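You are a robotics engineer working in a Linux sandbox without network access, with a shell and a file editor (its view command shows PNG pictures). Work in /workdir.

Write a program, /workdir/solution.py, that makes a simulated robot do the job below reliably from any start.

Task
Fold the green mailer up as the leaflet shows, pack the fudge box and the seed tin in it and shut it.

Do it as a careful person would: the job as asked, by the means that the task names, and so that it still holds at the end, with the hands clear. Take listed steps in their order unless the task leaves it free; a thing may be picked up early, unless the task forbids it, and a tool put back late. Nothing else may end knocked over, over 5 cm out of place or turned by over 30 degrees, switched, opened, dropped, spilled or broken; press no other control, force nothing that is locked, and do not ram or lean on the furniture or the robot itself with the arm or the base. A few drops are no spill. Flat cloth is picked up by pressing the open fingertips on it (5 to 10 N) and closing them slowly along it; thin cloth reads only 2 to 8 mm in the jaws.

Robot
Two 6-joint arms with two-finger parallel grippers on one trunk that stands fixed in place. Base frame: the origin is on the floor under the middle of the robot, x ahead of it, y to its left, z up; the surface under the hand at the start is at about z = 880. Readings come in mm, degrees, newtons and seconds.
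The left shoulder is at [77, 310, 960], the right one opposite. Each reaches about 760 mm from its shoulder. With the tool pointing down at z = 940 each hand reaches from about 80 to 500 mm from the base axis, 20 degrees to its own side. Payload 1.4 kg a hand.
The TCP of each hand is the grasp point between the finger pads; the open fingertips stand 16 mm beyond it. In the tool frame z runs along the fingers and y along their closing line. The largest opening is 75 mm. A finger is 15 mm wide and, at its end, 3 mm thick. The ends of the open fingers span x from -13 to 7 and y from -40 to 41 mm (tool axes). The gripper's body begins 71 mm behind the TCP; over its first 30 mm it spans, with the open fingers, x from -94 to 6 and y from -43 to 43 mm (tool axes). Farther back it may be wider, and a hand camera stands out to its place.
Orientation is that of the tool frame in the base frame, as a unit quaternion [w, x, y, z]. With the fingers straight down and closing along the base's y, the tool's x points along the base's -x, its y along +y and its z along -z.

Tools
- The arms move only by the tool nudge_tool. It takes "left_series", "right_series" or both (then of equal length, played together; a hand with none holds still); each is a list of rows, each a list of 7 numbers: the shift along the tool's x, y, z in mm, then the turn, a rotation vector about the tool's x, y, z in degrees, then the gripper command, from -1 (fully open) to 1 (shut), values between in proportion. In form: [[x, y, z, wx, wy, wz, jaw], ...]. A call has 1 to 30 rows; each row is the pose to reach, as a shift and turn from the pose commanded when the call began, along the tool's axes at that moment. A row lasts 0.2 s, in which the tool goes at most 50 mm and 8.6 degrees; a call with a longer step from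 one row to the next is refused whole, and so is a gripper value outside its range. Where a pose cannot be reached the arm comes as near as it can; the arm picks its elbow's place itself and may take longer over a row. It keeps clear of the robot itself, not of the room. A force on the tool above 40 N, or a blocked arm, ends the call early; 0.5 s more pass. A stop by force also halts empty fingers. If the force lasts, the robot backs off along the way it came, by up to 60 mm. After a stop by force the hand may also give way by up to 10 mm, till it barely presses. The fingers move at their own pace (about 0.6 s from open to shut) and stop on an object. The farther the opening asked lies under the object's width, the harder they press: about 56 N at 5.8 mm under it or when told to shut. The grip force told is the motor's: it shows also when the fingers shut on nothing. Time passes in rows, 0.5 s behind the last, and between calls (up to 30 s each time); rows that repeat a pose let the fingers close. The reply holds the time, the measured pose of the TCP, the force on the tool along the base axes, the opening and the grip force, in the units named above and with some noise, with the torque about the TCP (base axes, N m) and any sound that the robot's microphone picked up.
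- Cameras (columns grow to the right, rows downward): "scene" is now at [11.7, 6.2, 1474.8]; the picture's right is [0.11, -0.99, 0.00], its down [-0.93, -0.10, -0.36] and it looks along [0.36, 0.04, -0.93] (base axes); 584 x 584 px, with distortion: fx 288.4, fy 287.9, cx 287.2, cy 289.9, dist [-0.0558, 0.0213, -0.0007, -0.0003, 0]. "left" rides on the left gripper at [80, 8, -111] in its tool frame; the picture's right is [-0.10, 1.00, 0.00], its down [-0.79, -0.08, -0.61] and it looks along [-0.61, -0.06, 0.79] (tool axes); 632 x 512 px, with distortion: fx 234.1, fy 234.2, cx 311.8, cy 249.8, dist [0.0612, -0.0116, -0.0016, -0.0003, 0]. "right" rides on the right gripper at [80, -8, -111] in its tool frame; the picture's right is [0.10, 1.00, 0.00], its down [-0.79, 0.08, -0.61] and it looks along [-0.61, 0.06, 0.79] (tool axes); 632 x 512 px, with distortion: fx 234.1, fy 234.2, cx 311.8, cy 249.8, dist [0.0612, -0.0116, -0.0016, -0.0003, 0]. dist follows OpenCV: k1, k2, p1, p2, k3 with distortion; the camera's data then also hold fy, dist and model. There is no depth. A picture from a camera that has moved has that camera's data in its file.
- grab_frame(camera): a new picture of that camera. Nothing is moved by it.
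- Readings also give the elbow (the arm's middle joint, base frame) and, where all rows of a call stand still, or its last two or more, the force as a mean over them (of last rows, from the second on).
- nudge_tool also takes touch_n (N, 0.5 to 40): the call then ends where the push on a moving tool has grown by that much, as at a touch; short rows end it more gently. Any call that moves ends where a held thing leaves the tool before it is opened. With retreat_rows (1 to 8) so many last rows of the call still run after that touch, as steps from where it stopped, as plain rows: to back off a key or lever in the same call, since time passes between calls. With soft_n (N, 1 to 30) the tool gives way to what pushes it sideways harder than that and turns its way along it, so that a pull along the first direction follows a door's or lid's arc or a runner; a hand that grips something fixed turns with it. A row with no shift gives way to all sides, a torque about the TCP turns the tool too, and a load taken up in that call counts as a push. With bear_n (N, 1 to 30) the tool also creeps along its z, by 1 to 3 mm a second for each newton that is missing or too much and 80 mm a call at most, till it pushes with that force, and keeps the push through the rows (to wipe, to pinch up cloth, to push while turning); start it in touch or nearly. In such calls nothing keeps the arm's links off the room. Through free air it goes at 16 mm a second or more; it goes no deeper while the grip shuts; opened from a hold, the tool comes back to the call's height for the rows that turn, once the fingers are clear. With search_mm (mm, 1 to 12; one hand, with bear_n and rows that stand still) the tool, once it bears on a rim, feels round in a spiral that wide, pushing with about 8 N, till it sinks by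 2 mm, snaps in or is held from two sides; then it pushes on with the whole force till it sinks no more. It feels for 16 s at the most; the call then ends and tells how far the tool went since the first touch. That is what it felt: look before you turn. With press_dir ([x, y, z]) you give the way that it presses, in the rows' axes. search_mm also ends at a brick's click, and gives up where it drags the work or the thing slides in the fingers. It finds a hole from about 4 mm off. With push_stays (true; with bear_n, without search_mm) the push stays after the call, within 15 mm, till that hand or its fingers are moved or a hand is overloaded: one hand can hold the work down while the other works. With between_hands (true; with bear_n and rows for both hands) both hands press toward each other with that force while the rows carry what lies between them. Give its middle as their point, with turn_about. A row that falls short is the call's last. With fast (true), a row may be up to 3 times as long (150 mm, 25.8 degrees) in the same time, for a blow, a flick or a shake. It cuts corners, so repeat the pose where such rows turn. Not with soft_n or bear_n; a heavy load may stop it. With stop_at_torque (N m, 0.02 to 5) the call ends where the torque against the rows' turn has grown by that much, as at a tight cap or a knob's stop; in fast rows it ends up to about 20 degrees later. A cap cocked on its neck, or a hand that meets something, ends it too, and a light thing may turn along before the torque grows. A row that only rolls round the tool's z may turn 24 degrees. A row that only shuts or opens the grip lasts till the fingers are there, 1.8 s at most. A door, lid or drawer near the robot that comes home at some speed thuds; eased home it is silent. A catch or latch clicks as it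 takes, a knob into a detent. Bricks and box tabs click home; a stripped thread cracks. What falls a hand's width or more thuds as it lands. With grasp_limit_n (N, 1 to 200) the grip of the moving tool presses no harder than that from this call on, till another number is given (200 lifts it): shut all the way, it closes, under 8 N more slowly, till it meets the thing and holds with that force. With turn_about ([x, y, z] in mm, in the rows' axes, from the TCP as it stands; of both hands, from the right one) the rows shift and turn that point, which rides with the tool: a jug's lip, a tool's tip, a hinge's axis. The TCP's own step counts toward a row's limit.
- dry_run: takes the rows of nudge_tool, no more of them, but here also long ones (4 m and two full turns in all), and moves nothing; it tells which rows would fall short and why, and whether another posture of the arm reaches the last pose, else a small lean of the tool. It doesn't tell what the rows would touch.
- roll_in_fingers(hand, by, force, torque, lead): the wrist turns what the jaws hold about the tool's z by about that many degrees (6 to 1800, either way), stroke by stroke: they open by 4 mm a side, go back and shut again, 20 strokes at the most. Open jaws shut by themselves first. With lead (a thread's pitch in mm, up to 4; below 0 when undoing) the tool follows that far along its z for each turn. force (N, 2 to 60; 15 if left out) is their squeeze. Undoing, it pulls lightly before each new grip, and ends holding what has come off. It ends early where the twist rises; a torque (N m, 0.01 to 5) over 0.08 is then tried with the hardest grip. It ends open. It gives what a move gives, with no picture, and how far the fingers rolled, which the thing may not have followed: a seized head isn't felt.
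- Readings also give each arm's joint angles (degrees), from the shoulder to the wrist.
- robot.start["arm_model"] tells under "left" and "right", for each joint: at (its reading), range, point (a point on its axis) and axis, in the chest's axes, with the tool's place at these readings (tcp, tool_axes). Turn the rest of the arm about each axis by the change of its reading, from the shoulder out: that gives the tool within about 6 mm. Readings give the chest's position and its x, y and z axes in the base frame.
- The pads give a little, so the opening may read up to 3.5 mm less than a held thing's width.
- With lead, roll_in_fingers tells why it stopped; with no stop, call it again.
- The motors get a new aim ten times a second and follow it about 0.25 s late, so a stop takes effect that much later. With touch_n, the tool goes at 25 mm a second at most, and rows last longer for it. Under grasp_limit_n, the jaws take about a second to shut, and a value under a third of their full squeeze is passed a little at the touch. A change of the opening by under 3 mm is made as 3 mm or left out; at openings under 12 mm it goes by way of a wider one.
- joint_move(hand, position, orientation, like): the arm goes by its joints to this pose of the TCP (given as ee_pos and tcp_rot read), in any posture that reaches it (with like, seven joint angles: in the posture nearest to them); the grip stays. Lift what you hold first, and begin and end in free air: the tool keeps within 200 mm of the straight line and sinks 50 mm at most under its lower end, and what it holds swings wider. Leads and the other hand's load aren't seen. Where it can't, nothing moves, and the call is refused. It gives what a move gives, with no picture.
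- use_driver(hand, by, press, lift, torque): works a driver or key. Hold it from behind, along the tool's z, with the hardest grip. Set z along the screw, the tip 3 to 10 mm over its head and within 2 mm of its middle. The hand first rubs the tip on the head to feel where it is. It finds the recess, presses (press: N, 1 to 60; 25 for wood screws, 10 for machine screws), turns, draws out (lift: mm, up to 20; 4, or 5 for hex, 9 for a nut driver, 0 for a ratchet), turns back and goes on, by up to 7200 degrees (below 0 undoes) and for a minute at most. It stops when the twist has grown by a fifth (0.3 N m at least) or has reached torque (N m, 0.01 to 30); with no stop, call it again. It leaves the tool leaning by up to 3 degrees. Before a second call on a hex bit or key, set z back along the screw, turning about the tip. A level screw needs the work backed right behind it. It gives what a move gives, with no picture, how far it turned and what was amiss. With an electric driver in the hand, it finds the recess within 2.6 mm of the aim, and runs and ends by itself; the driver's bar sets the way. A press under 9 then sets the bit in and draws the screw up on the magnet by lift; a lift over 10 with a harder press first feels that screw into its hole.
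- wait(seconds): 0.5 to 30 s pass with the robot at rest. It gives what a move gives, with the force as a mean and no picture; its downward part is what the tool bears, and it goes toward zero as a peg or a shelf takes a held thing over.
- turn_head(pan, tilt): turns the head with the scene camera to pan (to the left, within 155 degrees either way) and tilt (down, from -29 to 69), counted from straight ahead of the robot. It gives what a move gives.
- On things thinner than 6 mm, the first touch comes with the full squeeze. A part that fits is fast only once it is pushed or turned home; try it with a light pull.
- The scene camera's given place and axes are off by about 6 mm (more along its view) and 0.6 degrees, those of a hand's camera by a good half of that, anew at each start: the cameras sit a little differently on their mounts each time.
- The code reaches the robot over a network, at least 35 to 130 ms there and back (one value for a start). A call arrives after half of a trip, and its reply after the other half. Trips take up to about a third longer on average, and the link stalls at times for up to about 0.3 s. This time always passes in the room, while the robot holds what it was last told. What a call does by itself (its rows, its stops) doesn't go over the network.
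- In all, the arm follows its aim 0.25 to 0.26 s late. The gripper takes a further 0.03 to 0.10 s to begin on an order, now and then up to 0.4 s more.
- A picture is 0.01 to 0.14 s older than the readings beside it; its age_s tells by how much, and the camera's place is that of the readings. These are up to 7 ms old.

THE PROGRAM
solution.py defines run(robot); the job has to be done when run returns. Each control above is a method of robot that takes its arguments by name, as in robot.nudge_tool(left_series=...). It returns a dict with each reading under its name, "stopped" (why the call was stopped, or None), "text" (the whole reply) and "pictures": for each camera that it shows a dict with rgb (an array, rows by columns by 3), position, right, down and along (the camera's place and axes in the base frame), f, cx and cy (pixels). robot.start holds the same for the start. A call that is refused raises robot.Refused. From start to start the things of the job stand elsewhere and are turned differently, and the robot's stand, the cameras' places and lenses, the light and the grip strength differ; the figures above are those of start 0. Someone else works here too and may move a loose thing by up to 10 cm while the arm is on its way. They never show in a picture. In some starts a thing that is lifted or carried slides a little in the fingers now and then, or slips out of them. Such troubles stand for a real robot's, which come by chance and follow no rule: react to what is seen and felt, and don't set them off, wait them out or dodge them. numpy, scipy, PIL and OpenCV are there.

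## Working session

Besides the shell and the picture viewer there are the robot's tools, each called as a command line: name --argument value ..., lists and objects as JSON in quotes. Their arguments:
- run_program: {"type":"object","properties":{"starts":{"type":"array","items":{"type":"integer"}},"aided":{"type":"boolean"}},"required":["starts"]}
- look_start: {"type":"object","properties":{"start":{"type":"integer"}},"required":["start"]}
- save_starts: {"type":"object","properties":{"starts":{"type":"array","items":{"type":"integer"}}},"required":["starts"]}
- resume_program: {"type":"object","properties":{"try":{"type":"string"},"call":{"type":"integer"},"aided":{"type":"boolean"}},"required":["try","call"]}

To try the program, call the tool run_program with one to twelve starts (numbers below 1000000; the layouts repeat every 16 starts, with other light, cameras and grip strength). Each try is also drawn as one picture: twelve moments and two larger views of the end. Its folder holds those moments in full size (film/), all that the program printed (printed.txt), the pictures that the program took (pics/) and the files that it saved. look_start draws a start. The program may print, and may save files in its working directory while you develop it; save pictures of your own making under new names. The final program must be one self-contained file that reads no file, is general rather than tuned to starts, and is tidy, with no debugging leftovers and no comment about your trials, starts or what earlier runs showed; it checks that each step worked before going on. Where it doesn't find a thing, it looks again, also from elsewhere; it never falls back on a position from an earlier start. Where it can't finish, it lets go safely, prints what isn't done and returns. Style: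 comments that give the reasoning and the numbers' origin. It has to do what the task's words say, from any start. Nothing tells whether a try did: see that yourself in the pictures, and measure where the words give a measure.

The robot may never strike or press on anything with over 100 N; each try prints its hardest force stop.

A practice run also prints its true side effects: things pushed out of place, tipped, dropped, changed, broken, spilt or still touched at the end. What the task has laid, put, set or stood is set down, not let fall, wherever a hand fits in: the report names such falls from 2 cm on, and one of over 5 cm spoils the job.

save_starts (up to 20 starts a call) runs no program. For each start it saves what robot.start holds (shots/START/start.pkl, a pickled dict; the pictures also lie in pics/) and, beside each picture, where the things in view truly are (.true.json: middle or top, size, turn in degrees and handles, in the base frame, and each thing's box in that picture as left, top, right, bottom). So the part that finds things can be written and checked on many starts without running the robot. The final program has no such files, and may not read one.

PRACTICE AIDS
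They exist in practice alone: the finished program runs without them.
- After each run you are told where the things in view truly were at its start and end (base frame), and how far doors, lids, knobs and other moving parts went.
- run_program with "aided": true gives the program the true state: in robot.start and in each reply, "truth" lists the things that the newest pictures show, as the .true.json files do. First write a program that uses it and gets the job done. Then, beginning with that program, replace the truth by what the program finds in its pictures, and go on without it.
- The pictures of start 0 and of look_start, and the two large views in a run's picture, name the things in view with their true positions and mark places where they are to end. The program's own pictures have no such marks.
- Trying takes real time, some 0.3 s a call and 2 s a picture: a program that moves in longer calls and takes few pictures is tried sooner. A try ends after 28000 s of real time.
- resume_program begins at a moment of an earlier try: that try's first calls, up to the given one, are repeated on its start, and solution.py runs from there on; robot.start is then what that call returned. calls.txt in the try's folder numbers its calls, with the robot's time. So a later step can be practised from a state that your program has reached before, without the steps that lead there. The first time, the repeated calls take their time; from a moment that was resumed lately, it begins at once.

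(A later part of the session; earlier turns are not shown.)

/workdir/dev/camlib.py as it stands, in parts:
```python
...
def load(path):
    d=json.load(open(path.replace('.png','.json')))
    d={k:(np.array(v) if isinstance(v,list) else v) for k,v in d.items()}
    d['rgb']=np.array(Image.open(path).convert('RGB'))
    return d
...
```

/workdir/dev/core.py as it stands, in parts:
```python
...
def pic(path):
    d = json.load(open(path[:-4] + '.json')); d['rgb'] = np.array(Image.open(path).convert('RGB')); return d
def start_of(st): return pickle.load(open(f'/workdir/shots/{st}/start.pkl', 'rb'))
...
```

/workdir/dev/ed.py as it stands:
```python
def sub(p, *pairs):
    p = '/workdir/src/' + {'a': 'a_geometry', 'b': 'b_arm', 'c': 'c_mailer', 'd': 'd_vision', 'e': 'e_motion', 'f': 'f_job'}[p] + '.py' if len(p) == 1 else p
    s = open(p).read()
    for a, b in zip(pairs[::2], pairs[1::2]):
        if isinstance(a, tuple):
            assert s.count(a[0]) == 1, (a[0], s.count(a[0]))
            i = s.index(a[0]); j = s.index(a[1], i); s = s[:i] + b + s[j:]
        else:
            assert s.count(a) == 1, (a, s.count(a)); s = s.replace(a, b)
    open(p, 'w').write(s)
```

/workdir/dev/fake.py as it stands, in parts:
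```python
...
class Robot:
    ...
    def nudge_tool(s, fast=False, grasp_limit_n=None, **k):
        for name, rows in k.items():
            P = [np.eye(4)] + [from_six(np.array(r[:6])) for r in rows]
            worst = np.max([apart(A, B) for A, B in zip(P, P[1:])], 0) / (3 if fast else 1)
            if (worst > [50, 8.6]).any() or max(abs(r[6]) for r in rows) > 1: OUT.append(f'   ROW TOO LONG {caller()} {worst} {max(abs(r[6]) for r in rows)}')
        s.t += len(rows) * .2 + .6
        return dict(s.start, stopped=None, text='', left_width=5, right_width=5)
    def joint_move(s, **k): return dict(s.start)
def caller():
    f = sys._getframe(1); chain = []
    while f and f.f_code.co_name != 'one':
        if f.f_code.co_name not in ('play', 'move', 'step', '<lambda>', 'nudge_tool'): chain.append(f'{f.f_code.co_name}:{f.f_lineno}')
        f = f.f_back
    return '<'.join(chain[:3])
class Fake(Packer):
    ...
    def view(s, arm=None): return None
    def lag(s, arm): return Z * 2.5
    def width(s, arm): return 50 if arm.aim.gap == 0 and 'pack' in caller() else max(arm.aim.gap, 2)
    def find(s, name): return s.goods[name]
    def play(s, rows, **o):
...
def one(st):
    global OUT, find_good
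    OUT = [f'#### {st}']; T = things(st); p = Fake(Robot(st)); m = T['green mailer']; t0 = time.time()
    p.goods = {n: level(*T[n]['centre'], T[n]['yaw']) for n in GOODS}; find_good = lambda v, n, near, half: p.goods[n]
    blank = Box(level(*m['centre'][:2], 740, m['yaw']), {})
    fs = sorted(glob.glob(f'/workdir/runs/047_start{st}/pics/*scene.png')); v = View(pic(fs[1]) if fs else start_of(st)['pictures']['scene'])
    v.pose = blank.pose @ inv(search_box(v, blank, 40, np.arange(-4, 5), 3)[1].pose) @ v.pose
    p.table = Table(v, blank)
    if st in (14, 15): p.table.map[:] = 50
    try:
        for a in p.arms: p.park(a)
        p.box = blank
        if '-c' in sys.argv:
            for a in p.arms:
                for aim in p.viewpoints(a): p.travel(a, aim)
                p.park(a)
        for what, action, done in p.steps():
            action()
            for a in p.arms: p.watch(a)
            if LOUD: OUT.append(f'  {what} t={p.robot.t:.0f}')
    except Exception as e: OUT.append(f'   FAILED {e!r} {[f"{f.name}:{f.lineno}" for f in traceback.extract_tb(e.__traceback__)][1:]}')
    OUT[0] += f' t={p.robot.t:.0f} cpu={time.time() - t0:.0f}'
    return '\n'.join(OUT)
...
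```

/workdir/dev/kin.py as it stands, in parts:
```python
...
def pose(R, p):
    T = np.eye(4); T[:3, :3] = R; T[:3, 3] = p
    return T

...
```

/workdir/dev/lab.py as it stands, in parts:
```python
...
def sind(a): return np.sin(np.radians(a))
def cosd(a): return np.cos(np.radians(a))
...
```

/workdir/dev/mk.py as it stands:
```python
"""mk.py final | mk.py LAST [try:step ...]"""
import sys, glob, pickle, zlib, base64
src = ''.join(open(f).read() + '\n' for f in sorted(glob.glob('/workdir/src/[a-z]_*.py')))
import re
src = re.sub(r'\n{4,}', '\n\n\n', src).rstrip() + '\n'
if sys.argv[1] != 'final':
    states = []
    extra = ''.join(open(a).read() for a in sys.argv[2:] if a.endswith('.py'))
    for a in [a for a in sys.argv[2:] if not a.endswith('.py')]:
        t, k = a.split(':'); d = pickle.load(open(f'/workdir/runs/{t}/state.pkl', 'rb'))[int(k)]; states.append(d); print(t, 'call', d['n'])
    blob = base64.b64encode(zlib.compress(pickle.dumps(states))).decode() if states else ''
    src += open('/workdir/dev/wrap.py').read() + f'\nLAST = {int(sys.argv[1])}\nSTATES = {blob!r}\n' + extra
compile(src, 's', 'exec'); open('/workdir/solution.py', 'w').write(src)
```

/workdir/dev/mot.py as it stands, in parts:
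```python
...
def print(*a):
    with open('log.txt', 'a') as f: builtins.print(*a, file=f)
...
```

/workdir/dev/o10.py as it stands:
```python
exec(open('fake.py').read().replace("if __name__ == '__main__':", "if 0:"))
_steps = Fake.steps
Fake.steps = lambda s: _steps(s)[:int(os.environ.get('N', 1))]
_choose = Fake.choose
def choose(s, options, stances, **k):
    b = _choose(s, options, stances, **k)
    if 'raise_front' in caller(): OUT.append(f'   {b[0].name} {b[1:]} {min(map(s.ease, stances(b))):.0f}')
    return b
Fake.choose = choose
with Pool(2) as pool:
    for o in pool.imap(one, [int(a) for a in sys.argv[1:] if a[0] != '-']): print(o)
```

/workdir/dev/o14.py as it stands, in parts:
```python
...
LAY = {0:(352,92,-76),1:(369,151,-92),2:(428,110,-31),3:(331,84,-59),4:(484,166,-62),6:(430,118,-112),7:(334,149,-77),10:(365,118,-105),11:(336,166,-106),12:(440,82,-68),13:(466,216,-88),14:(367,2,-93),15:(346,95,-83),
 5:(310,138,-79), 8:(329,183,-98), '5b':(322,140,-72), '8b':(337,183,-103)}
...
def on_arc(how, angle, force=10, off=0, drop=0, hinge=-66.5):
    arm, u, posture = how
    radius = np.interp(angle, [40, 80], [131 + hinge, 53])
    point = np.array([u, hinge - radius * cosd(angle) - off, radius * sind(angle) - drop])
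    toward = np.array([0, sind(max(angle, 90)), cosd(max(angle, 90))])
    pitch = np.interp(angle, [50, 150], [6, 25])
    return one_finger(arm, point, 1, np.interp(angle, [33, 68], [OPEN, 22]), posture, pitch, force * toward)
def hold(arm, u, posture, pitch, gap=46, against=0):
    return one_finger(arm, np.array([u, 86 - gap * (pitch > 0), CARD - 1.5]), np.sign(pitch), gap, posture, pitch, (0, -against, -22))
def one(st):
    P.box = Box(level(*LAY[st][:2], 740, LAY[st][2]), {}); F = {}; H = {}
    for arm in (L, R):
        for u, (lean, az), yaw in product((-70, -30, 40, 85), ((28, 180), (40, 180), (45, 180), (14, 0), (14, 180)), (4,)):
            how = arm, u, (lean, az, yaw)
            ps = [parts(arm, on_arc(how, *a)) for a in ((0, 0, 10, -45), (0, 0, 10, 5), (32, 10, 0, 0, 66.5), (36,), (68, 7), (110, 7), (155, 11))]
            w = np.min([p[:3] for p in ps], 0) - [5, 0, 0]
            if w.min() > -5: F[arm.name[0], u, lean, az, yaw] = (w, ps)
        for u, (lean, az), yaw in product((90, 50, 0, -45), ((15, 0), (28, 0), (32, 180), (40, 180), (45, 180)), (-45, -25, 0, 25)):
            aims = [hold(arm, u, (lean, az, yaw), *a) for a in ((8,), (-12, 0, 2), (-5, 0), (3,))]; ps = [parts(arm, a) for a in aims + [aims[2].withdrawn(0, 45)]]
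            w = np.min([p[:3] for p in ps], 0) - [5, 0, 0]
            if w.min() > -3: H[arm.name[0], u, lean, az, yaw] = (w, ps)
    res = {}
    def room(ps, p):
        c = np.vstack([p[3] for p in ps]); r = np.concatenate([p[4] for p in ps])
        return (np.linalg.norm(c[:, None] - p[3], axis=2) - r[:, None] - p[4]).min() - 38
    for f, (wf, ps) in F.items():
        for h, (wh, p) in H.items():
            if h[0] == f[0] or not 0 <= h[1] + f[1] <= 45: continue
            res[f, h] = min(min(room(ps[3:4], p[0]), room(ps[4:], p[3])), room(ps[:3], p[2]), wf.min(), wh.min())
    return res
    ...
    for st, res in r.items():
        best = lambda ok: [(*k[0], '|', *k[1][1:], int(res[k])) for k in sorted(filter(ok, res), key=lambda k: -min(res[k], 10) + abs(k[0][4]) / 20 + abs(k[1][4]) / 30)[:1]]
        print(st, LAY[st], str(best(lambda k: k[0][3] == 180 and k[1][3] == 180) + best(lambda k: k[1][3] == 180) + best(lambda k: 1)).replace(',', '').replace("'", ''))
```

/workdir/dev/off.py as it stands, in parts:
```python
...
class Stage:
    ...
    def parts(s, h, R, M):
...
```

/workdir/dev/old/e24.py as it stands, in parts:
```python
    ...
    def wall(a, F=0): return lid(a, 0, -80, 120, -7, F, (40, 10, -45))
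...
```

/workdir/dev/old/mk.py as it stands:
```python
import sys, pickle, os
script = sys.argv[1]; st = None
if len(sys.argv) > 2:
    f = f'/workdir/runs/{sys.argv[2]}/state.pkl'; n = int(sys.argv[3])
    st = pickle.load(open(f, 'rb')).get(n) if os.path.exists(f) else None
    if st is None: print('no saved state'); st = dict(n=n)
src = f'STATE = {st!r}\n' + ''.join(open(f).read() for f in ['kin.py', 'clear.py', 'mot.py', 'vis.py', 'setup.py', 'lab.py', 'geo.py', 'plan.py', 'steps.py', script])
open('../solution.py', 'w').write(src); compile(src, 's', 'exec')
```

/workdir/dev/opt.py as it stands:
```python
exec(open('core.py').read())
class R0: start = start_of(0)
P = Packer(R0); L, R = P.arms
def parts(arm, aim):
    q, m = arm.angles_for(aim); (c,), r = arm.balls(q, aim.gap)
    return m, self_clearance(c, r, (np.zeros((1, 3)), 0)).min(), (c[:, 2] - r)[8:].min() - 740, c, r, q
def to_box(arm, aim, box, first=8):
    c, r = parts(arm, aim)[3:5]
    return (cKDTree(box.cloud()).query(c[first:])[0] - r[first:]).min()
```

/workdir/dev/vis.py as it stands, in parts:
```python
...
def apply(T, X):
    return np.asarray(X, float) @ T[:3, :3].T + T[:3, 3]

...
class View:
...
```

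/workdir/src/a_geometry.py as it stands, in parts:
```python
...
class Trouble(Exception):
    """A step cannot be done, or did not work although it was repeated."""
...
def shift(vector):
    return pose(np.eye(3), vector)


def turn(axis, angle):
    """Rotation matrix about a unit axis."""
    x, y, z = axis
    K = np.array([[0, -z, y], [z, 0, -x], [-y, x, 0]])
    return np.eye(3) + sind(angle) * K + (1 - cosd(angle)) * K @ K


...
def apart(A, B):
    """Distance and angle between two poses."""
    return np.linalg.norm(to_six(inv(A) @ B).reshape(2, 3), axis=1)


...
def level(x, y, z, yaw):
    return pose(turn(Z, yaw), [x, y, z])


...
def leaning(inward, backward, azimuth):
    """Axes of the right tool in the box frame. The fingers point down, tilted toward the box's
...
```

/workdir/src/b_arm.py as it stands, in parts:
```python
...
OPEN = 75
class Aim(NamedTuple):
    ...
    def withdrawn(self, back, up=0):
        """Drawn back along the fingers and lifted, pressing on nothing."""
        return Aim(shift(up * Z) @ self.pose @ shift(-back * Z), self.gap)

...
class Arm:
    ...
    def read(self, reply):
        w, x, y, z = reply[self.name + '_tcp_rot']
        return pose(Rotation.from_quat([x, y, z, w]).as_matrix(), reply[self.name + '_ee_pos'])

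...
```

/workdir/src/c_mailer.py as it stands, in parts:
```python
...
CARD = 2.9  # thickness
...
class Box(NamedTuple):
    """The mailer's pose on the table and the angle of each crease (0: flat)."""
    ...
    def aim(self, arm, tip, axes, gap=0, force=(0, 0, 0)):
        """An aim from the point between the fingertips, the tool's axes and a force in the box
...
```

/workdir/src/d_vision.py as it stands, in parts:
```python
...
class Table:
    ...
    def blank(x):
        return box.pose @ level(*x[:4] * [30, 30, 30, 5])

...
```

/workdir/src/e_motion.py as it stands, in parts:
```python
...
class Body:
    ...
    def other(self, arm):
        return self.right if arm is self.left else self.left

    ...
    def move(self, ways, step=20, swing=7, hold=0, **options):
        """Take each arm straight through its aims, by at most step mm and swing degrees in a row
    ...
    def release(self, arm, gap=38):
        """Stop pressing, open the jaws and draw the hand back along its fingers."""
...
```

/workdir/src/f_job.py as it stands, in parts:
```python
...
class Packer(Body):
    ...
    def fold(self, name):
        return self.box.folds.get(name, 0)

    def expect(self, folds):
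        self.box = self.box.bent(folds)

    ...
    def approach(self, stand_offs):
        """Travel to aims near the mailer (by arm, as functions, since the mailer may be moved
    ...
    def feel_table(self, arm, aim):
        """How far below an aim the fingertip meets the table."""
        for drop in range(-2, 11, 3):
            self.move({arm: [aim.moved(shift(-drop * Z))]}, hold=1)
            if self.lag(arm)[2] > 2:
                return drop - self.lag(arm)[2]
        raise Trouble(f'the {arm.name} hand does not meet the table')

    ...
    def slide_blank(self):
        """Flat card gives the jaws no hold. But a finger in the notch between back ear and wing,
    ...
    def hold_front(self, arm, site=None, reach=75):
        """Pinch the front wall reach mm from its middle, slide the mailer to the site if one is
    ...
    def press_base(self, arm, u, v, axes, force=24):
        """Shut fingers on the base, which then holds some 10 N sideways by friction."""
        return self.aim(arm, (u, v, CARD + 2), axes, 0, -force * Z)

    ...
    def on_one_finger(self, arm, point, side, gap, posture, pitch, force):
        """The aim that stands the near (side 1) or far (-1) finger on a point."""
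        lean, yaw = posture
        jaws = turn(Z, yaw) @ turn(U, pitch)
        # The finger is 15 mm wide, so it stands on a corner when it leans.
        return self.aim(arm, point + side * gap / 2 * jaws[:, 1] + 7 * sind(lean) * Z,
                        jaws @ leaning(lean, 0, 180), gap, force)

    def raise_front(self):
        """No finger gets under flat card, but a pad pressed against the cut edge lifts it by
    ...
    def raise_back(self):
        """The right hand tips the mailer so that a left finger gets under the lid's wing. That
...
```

```bash
cd /workdir/dev; export OMP_NUM_THREADS=1 OPENBLAS_NUM_THREADS=1; python3 - <<'EOF'
s = open('o14.py').read()
s = s.replace("arm, u, posture = how", "arm, u, (lean, az, p0) = how; posture = lean, az, 4")
s = s.replace("[50, 150], [6, 25])", "[50, 150], [p0, 25])")
s = s.replace("(14, 0), (14, 180)), (4,))", "(14, 0), (14, 180)), (6, 14, 22))").replace("(-70, -30, 40, 85)", "(-70, 40, 85)")
s = s.replace("product((90, 50, 0, -45), ((15, 0), (28, 0), (32, 180), (40, 180), (45, 180)), (-45, -25, 0, 25))", "product((90, 0, -45), ((40, 180), (45, 180)), (-25, 0, 25))")
s = s.replace("str(best(lambda k: k[0][3] == 180 and k[1][3] == 180) + best(lambda k: k[1][3] == 180) + best(lambda k: 1))", "str(best(lambda k: k[0][3] == 180 and k[0][1] > 0) + best(lambda k: k[0][1] > 0) + best(lambda k: 1))").replace("abs(k[0][4]) / 20", "abs(k[0][4]) / 5")
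open('o14.py','w').write(s)
EOF
python3 o14.py
```

```text
0 (352, 92, -76) [(r 85 45 180 6 | -45 45 180 0 9) (r 85 45 180 6 | -45 45 180 0 9) (r 85 45 180 6 | -45 45 180 0 9)]
1 (369, 151, -92) [(r 40 45 180 6 | 0 45 180 0 4) (r 40 45 180 6 | 0 45 180 0 4) (r 40 45 180 6 | 0 45 180 0 4)]
2 (428, 110, -31) [(r 40 14 180 6 | 0 45 180 0 -2) (r 40 14 0 14 | 0 40 180 0 11) (r -70 14 0 6 | 90 45 180 25 14)]
3 (331, 84, -59) [(r 40 40 180 6 | 0 45 180 0 13) (r 40 40 180 6 | 0 45 180 0 13) (r 40 40 180 6 | 0 45 180 0 13)]
4 (484, 166, -62) [(r 40 40 180 14 | 0 45 180 0 4) (r 40 40 180 14 | 0 45 180 0 4) (r 40 40 180 14 | 0 45 180 0 4)]
6 (430, 118, -112) [(l 40 28 180 6 | 0 40 180 0 4) (l 40 14 0 6 | 0 40 180 0 11) (l 40 14 0 6 | 0 40 180 0 11)]
7 (334, 149, -77) [(r 85 40 180 6 | -45 45 180 25 8) (r 85 40 180 6 | -45 45 180 25 8) (r 85 40 180 6 | -45 45 180 25 8)]
10 (365, 118, -105) [(l 40 40 180 6 | 0 40 180 0 6) (l 40 14 0 6 | 0 40 180 0 10) (l 40 14 0 6 | 0 40 180 0 10)]
11 (336, 166, -106) [(l 85 14 180 6 | -45 40 180 0 0) (l 85 14 0 6 | -45 40 180 0 11) (l 85 14 0 6 | -45 40 180 0 11)]
12 (440, 82, -68) [(r 40 45 180 6 | 0 40 180 25 8) (r 40 45 180 6 | 0 40 180 25 8) (r 40 45 180 6 | 0 40 180 25 8)]
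13 (466, 216, -88) [(r 85 45 180 6 | -45 45 180 -25 -10) (r 85 45 180 6 | -45 45 180 -25 -10) (r 85 45 180 6 | -45 45 180 -25 -10)]
14 (367, 2, -93) [(l 40 45 180 6 | 0 45 180 0 6) (l 40 45 180 6 | 0 45 180 0 6) (l 40 45 180 6 | 0 45 180 0 6)]
15 (346, 95, -83) [(r 85 45 180 6 | -45 45 180 0 6) (r 85 45 180 6 | -45 45 180 0 6) (r 85 45 180 6 | -45 45 180 0 6)]
5 (310, 138, -79) []
8 (329, 183, -98) [(l 85 14 0 6 | -45 40 180 -25 -4) (l 85 14 0 6 | -45 40 180 -25 -4)]
5b (322, 140, -72) [(r 85 45 180 6 | -45 45 180 25 10) (r 85 45 180 6 | -45 45 180 25 10) (r 85 45 180 6 | -45 45 180 25 10)]
8b (337, 183, -103) [(l 85 14 180 6 | -45 40 180 0 -1) (l 85 14 0 6 | -45 40 180 -25 5) (l 85 14 0 6 | -45 40 180 -25 5)]
```

```bash
cd /workdir/dev; export OMP_NUM_THREADS=1 OPENBLAS_NUM_THREADS=1; cat > o16.py <<'EOF'
exec(open('o14.py').read().split('def one(st)')[0])
for st in (13, 4):
  P.box = Box(level(*LAY[st][:2], 740, LAY[st][2]), {})
  for arm in (L, R):
    for u, lean, az in ((40,45,180),(85,45,180),(40,28,180),(-70,28,180),(40,14,0)):
        how = arm, u, (lean, az, 6)
        ps = [parts(arm, on_arc(how, *a)) for a in ((0, 0, 10, 5), (32, 10, 0, 0, 66.5), (36,), (68, 7), (110, 7), (155, 11))]
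        print(st, arm.name, u, lean, az, np.array([p[0] for p in ps]).round(), min(p[1] for p in ps).round())
    for u, lean, az, yaw in [(u, l, a, y) for u in ((90,) if arm is R else (-45, 0)) for l, a in ((45, 180), (35, 0)) for y in (-45, -25, 0, 25)]:
        ps = [parts(arm, hold(arm, u, (lean, az, yaw), *a)) for a in ((8,), (-12, 0, 2), (-5, 0), (3,))]
        print('   hold', arm.name, u, lean, az, yaw, np.array([p[0] for p in ps]).round(), min(p[2] for p in ps).round())
EOF
python3 o16.py
```

```text
13 left 40 45 180 [12. 11. 10. 10. 10. 12.] 117.0
13 left 85 45 180 [-0.  0. -1. -1. -1.  1.] 115.0
13 left 40 28 180 [26. 24. 24. 24. 24. 25.] 116.0
13 left -70 28 180 [45. 44. 45. 46. 44. 44.] 120.0
13 left 40 14 0 [38. 34. 35. 36. 36. 37.] 124.0
   hold left -45 45 180 -45 [54. 54. 60. 57.] 5.0
   hold left -45 45 180 -25 [55. 45. 48. 52.] 5.0
   hold left -45 45 180 0 [36.  2. 21. 36.] 3.0
   hold left -45 45 180 25 [  2. -42. -25.   3.] -1.0
   hold left -45 35 0 -45 [-26. -31. -30. -27.] -8.0
   hold left -45 35 0 -25 [-2. -4. -5. -3.] -7.0
   hold left -45 35 0 0 [28.  4. 20. 28.] -10.0
   hold left -45 35 0 25 [ 12. -45. -31.   2.] -6.0
   hold left 0 45 180 -45 [52. 51. 56. 56.] 6.0
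   hold left 0 45 180 -25 [52. 43. 46. 50.] 6.0
   hold left 0 45 180 0 [28. -2. 18. 28.] 3.0
   hold left 0 45 180 25 [ -5. -41. -26.  -4.] -2.0
   hold left 0 35 0 -45 [-19. -24. -24. -20.] -6.0
   hold left 0 35 0 -25 [5. 3. 2. 5.] -6.0
   hold left 0 35 0 0 [35.  0. 16. 34.] -10.0
   hold left 0 35 0 25 [  9. -47. -34.  -2.] -5.0
13 right 40 45 180 [61. 40. 58. 61. 57. 57.] 111.0
13 right 85 45 180 [59. 57. 58. 60. 62. 65.] 114.0
13 right 40 28 180 [34.  4. 23. 26. 26. 30.] 115.0
13 right -70 28 180 [-26. -51. -36. -33. -33. -29.] 36.0
13 right 40 14 0 [-19. -18. -20. -18. -15. -11.] 121.0
   hold right 90 45 180 -45 [44. 16. 19. 43.] -7.0
   hold right 90 45 180 -25 [37. -4.  5. 32.] -7.0
   hold right 90 45 180 0 [ 12. -45. -30.   1.] -4.0
   hold right 90 45 180 25 [-30. -97. -78. -43.] -2.0
   hold right 90 35 0 -45 [-54. -61. -59. -56.] -23.0
   hold right 90 35 0 -25 [-33. -38. -36. -34.] -22.0
   hold right 90 35 0 0 [ -6. -36. -22.  -6.] -14.0
   hold right 90 35 0 25 [-34. -93. -77. -46.] -5.0
4 left 40 45 180 [28. 43. 33. 33. 34. 33.] 68.0
4 left 85 45 180 [22. 39. 29. 28. 29. 28.] 55.0
4 left 40 28 180 [40. 56. 46. 45. 45. 42.] 109.0
4 left -70 28 180 [64. 59. 69. 68. 67. 65.] 153.0
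4 left 40 14 0 [-13. -10. -12. -11.  -7.  -3.] 100.0
   hold left -45 45 180 -45 [60. 68. 69. 60.] 3.0
   hold left -45 45 180 -25 [62. 59. 65. 65.] 2.0
   hold left -45 45 180 0 [57. 37. 49. 54.] 2.0
   hold left -45 45 180 25 [ 41. -14.   5.  39.] 1.0
   hold left -45 35 0 -45 [-58. -61. -61. -59.] -12.0
   hold left -45 35 0 -25 [-36. -40. -38. -37.] -11.0
   hold left -45 35 0 0 [-7. -7. -7. -8.] -10.0
   hold left -45 35 0 25 [ 22. -11.   5.  22.] -10.0
   hold left 0 45 180 -45 [51. 63. 62. 52.] 5.0
   hold left 0 45 180 -25 [54. 56. 62. 57.] 5.0
   hold left 0 45 180 0 [55. 44. 47. 52.] 5.0
   hold left 0 45 180 25 [35. -3. 16. 35.] 2.0
   hold left 0 35 0 -45 [-53. -59. -57. -55.] -9.0
   hold left 0 35 0 -25 [-31. -34. -33. -32.] -8.0
   hold left 0 35 0 0 [-2. -1. -1. -2.] -7.0
   hold left 0 35 0 25 [28. -1. 15. 28.] -10.0
4 right 40 45 180 [35.  5. 27. 31. 26. 28.] 152.0
4 right 85 45 180 [28.  4. 25. 25. 25. 27.] 163.0
4 right 40 28 180 [40. -0. 23. 27. 25. 30.] 145.0
4 right -70 28 180 [ 18. -19.   2.   7.   5.   9.] 98.0
4 right 40 14 0 [21.  2. 19. 20. 21. 23.] 150.0
   hold right 90 45 180 -45 [ 12. -39. -28.   4.] -6.0
   hold right 90 45 180 -25 [-12. -75. -59. -24.] -5.0
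   hold right 90 45 180 0 [ -57. -127. -108.  -70.] -2.0
   hold right 90 45 180 25 [-105. -169. -153. -117.] -3.0
   hold right 90 35 0 -45 [-22. -28. -27. -23.] -20.0
   hold right 90 35 0 -25 [ -9. -67. -52. -20.] -13.0
   hold right 90 35 0 0 [ -63. -124. -108.  -74.] -4.0
   hold right 90 35 0 25 [-116. -173. -159. -126.] 1.0
```

```bash
cd /workdir/dev; export OMP_NUM_THREADS=1 OPENBLAS_NUM_THREADS=1; python3 - <<'EOF'
from ed import sub
sub('f',
('    def feel_table(self', '    def free_site('), '''    def feel_table(self, arm, aim):
        """How far below an aim the fingertip meets the table. It is felt for in small steps,
        because along its fingers the arm is stiff (up to 8 N per mm)."""
        felt = []
        for drop in range(-4, 11, 2):
            self.move({arm: [aim.moved(shift(-drop * Z))]})
            felt.append(np.array([self.lag(arm)[2], self.reply[arm.name + '_force'][2]]))
            if (felt[-1] - felt[0] > [1.5, 6]).any():
                return drop - felt[-1][0]
        raise Trouble(f'the {arm.name} hand does not meet the table')

''',
"def free_site(self, x, y, yaw=-90):", "def free_site(self, x, y):",
"""The place nearest to x, y and yaw (-90: the lid points away from the robot) to which
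        the mailer can be slid without meeting anything or leaving the table.""", """The place nearest to x, y, with the lid pointing away from the robot, to which the
        mailer can be slid without meeting anything or leaving the table.""", "yaw + angle)", "angle - 90)",
('    def slide_blank(self', '    def hold_front('), '''    def push_blank(self):
        """Nearer than x = 220 the shoulder plate keeps the hands from the blank's front edge. So
        push the side that is farther out by its edge, till that half of the front is clear."""
        def shortfall(arm):
            return 226 - apply(self.box.pose, (-85 * arm.side, -131, 0))[0]

        def at_edge(travel, drop=0, force=0):
            # At this lean the wrist stands over the fingertip, which then slides without jamming.
            return self.aim(arm, (205, travel - 66, 2 - drop), leaning(14, 0, 180), 0, force * V)

        arm = min(self.arms, key=shortfall)
        for _ in range(4):
            if shortfall(arm) < 7:
                return
            self.approach({arm: lambda: at_edge(-9, -45)})
            drop = self.feel_table(arm, at_edge(-9))
            # The blank turns as it goes, so the front moves only 0.6 times as far as the finger.
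            travel = min(shortfall(arm) / 0.6, 45)
            self.move({arm: [at_edge(travel, drop + 1, 1.5)]}, step=8, hold=1)
            self.move({arm: [at_edge(travel - 12, -5), at_edge(travel - 12, -45)]})
            self.look()

''',
('    def on_one_finger(self', '    def raise_front('), '''    def on_one_finger(self, arm, point, side, gap, posture, pitch, force):
        """The aim that stands the near (side 1) or far (-1) finger on a point."""
        lean, azimuth, yaw = posture
        jaws = turn(Z, yaw) @ turn(U, pitch)
        # The finger is 15 mm wide, so it stands on a corner when it leans.
        return self.aim(arm, point + side * gap / 2 * jaws[:, 1] + 7 * sind(lean) * Z,
                        jaws @ leaning(lean, 0, azimuth), gap, force)

''',
('        def on_arc(how, angle, force=10', '    def raise_back('), '''        def on_arc(how, angle, force=10, off=0, drop=0, hinge=-66.5):
            arm, u, posture, pitch, _ = how
            # From 40 degrees on, the edge slides up the pad and the tip gets behind the wall.
            radius = np.interp(angle, [40, 80], [131 + hinge, 53])
            point = np.array([u, hinge - radius * cosd(angle) - off, radius * sind(angle) - drop])
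            toward = np.array([0, sind(max(angle, 90)), cosd(max(angle, 90))])
            # Yawed by 3 degrees, the finger meets the edge with its lowest corner.
            return self.on_one_finger(
                arm, point, 1, np.interp(angle, [33, 68], [OPEN, 22]), (*posture, 3),
                np.interp(angle, [50, 150], [pitch, 25]), force * toward)

        def hold(how, pitch, gap=46, against=0):
            # Nearly in line with the push, or that would spin the blank round the holding finger.
            arm, u, *_, (lean, yaw) = how
            point = np.array([40 - u, 86 - gap * (pitch > 0), CARD - 1.5])
            return self.on_one_finger(self.other(arm), point, np.sign(pitch), gap, (lean, 180, yaw),
                                      pitch, (0, -against, -22))

        def stances(how):
            pairs = [((36,), 8), ((68, 7), 3), ((155,), 3), ((0, 0, 8, 3), -12, 0, 2),
                     ((33, 10, 0, 0, 66.5), -5, 0)]
            return [{how[0]: on_arc(how, *at), self.other(how[0]): hold(how, *held)}
                    for at, *held in pairs]

        def check_edge():
            # Without the card before it, the finger would run some 30 mm past its aim.
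            if self.lag(arm) @ self.box.pose[:3, 1] > 20:
                raise Trouble('the finger has slipped off the edge')

        start = self.fold('front')
        flat = start < 8
        if flat:
            self.push_blank()
        how = self.choose([(arm, u, posture, pitch, held) for pitch, posture, u, arm, held in product(
            (6, 14), [(28, 180), (40, 180), (45, 180), (14, 0)], (40, 85), self.arms[::-1],
            product((40, 45), (0, -10, 20)))], stances)
        arm, holder = how[0], self.other(how[0])
        stand, start = ((-5, 0), 0) if flat else ((8, 46), start)
        self.approach({holder: lambda: hold(how, *stand).withdrawn(0, 45),
                       arm: lambda: on_arc(how, start, 0, off=8, drop=-45)})
        self.expect({'base': 8, 'back': 8, 'front': 85})
        self.move({holder: [hold(how, *stand).withdrawn(0, 3), hold(how, *stand)]})
        # The card is 3 mm thick, so the finger must come along the table, which it feels for.
        drop = self.feel_table(arm, on_arc(how, 0, 0, off=8)) if flat else 0
        self.move({arm: [on_arc(how, start, 0, 8, drop), on_arc(how, start, 0, -4, drop)]}, step=8)
        if flat:
            self.move({arm: [on_arc(how, 0, drop=drop + depth) for depth in (1, 1, 4)],
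                       holder: [hold(how, *stand, 4)]}, step=12, hold=1)
            check_edge()
            self.move({arm: [on_arc(how, angle, drop=drop, hinge=66.5) for angle in range(3, 34, 3)]},
                      hold=6)
            check_edge()
            self.move({arm: [on_arc(how, *at, hinge=66.5) for at in ((22, 7), (12, 3), (10, 0, 9))]
                       + [on_arc(how, 3, 0, 8, drop), on_arc(how, 3, 0, -4, drop)]})
            self.move({arm: [on_arc(how, 3, drop=drop)]}, step=12)
            self.move({holder: [hold(how, -12, gap, 2) for gap in (0, 15, 30, 46)]}, hold=1)
            self.move({holder: [hold(how, 8, against=2)]}, swing=5)
        self.move({arm: [on_arc(how, angle, np.interp(angle, [35, 55], [10, 7]), drop=drop)
                         for angle in np.arange(min(start + 3, 41), 42, 5)]})
        self.move({arm: [on_arc(how, angle, np.interp(angle, [110, 155], [7, 11]))
                         for angle in np.linspace(max(start, 40), 155, 15)[1:]],
                   holder: [hold(how, 3)]}, step=14, hold=20)
        self.move({arm: [on_arc(how, angle, 0) for angle in (140, 120, 100, 85, 70)]
                   + [on_arc(how, 70, 0, drop=-40)]}, step=25)
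        self.move({holder: [hold(how, 3).withdrawn(0, 50)]})

''',
('    def raise_back(', "        def on_arc(angle, force=1.5"), '''    def raise_back(self):
        """With the base held down by the right hand, the bend in the back crease lifts the lid off
        the table. A left finger goes under its wing and swings lid and back wall over."""
        left, right = self.left, self.right
        under, behind = leaning(45, 45, -60), leaning(52, 30, -30)

''',
("        start = self.fold('back')\n        if start < 20:", "        self.move({left: [left.aim.withdrawn(90)]}"), '''        def press(u):
            return self.press_base(right, u, -32, leaning(30, 0, -110))

        def entry():
            if start > 20:
                return [on_arc(start - 15, 0, 0).withdrawn(back) for back in (80, 0)]
            return [self.aim(left, tip, under) for tip in ((185, 213, 45), (178, 213, 5), (128, 213, 5))]

        start = self.fold('back')
        self.slide(355, 130)
        # At first the finger would lift the base, so that is held. Later the lid sweeps over the
        # base, and holding the side panel next to it is enough.
        stages = [(45, 72, 30, 0), (178, 130, 52, 20)][int(start > 25):]
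        self.approach({right: lambda: press(stages[0][0]).withdrawn(0, 75), left: lambda: entry()[0]})
        way = entry()[1:]
        self.expect({'base': 0, 'back': 68, 'lid': 3, 'left wing': 20})
        for u, top, rest, hold in stages:
            self.travel(right, press(u).withdrawn(0, 75))
            self.move({right: [press(u).withdrawn(0, 4), press(u)]}, step=25)
            self.move({left: way + [on_arc(angle) for angle in np.linspace(start, top, 9)[1:]]},
                      step=25, hold=hold)
            self.move({left: [on_arc(angle, 0, 3) for angle in np.linspace(top, rest, 5)[1:]]},
                      step=30)
            self.move({right: [press(u).withdrawn(0, 75)]}, step=30)
            start, way = rest, []
''',
'''    def tilted(self, arm''', '''    def slide(self, x, y):
        """Bring the mailer to a workplace, unless it lies there already."""
        site = self.free_site(x, y)
        if (apart(self.box.pose, site) > [15, 5]).any():
            self.hold_front(self.right, site)
            self.release(self.right)
            self.expect({'base': self.seen.get('base', 0)})

    def tilted(self, arm''')
EOF
sed -i 's/def lag(s, arm): return Z \* 2.5/def lag(s, arm): s.nl = getattr(s, "nl", 0) + 1; return Z * 2.5 * (s.nl % 3 == 0)/' fake.py; sed -i 's/left_width=5, right_width=5)/left_width=5, right_width=5)/' fake.py
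python3 - <<'EOF'
s=open('/workdir/dev/fake.py').read()
s=s.replace("""    fs = sorted(glob.glob(f'/workdir/runs/047_start{st}/pics/*scene.png')); v = View(pic(fs[1]) if fs else start_of(st)['pictures']['scene'])""","""    v = View(start_of(st)['pictures']['scene'])""")
s=s.replace("    if st in (14, 15): p.table.map[:] = 50\n", """    fs = glob.glob(f'/workdir/runs/*_start{st}/state.pkl'); tb = [d[0]['table'] for d in (pickle.load(open(f, 'rb')) for f in sorted(fs) if f > '/workdir/runs/048') if 0 in d]
    if tb: p.table.centre, p.table.map = tb[-1][0], tb[-1][1].astype(np.float32)
    else: p.table.map[:] = 50
    if st in (3, 8) and not tb: p.table.map[:, p.table.COUNT + int((662 - blank.pose[0, 3]) / 4):] = 0
""")
s=s.replace("    def find(s, name)", """    def push_blank(s):
        look = s.look
        def moved():
            look()
            if 'approach' not in caller(): s.box = Box(level(*{310: (322, 140, 740, -72), 329: (337, 183, 740, -103)}[round(s.box.pose[0, 3])]), {})
        s.look = moved; super().push_blank(); del s.look
    def find(s, name)""")
open('/workdir/dev/fake.py','w').write(s)
EOF
N=2 python3 o10.py 0 1 2 3 4 5 6 7 8 10 11 12 13 14 15
```

```text
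#### 0 t=88 cpu=3
   right (40, (40, 180), 6, (45, 20)) 10
   site [355. 130.] -90
#### 1 t=90 cpu=3
   right (40, (45, 180), 6, (40, 20)) 7
   site [355. 130.] -90
#### 2 t=93 cpu=5
   right (40, (14, 0), 14, (40, 0)) 11
   site [355. 130.] -90
#### 3 t=91 cpu=4
   right (40, (28, 180), 6, (45, 20)) 13
   site [325. 130.] -90
#### 4 t=90 cpu=5
   right (40, (40, 180), 14, (45, 0)) 5
   site [355. 130.] -90
#### 5 t=99 cpu=5
   right (85, (40, 180), 6, (45, 20)) 10
   site [355. 130.] -90
#### 6 t=88 cpu=3
   left (40, (14, 0), 6, (40, 0)) 12
   site [355. 130.] -90
#### 7 t=90 cpu=3
   right (85, (40, 180), 6, (45, 20)) 10
   site [355. 130.] -90
#### 8 t=4 cpu=0
   FAILED Trouble('the left hand cannot reach') ['raise_front:283', 'push_blank:35', 'push_blank:185', 'approach:34', 'travel:162', 'command_for:129']
#### 10 t=89 cpu=5
   left (40, (14, 0), 6, (40, 0)) 12
   site [355. 130.] -90
#### 11 t=88 cpu=3
   left (85, (14, 0), 6, (40, 0)) 12
   site [355. 130.] -90
#### 12 t=92 cpu=3
   right (40, (14, 0), 6, (40, 20)) 11
   site [355. 130.] -90
#### 13 t=92 cpu=3
   right (85, (45, 180), 6, (45, -10)) -2
   raise_front:308 {'arms': -4}
   site [355. 130.] -90
#### 14 t=91 cpu=5
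   left (40, (45, 180), 6, (45, 0)) 7
   site [355. 130.] -90
#### 15 t=89 cpu=3
   right (40, (45, 180), 6, (45, 20)) 8
   site [355. 130.] -90
```

```bash
cd /workdir/dev; export OMP_NUM_THREADS=1 OPENBLAS_NUM_THREADS=1; python3 - <<'EOF'
from ed import sub
sub('f', ('        def at_edge(travel', "        for _ in range(4):\n            if shortfall"), '''        def at_edge(posture, travel, drop=0, force=0):
            return self.aim(arm, (205, travel - 68, 2 - drop), leaning(*posture), 0, force * V)

        arm = min(self.arms, key=shortfall)
''',
("            self.approach({arm: lambda: at_edge(-9, -45)})", "            self.look()\n\n    def hold_front"), '''            # At these leans the wrist stands over the fingertip, which slides without jamming.
            how = self.choose([(14, 0, 180), (-14, 0, 0), (0, -14, 90)],
                              lambda how: [{arm: at_edge(how, -9, -45)}])
            self.approach({arm: lambda: at_edge(how, -9, -45)})
            drop = self.feel_table(arm, at_edge(how, -9))
            # The blank turns as it goes, so the front moves only 0.6 times as far as the finger.
            travel = min(shortfall(arm) / 0.6, 45)
            self.move({arm: [at_edge(how, travel, drop + 1, 1.5)]}, step=8, hold=1)
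            self.move({arm: [at_edge(how, travel - 12, -5), at_edge(how, travel - 12, -45)]})
''')
EOF
N=2 python3 o10.py 5 8; python3 mk.py 3
```

```text
#### 5 t=99 cpu=6
   right (85, (40, 180), 6, (45, 20)) 10
   site [355. 130.] -90
#### 8 t=97 cpu=4
   left (85, (14, 0), 6, (40, -10)) 10
   site [335. 130.] -90
```

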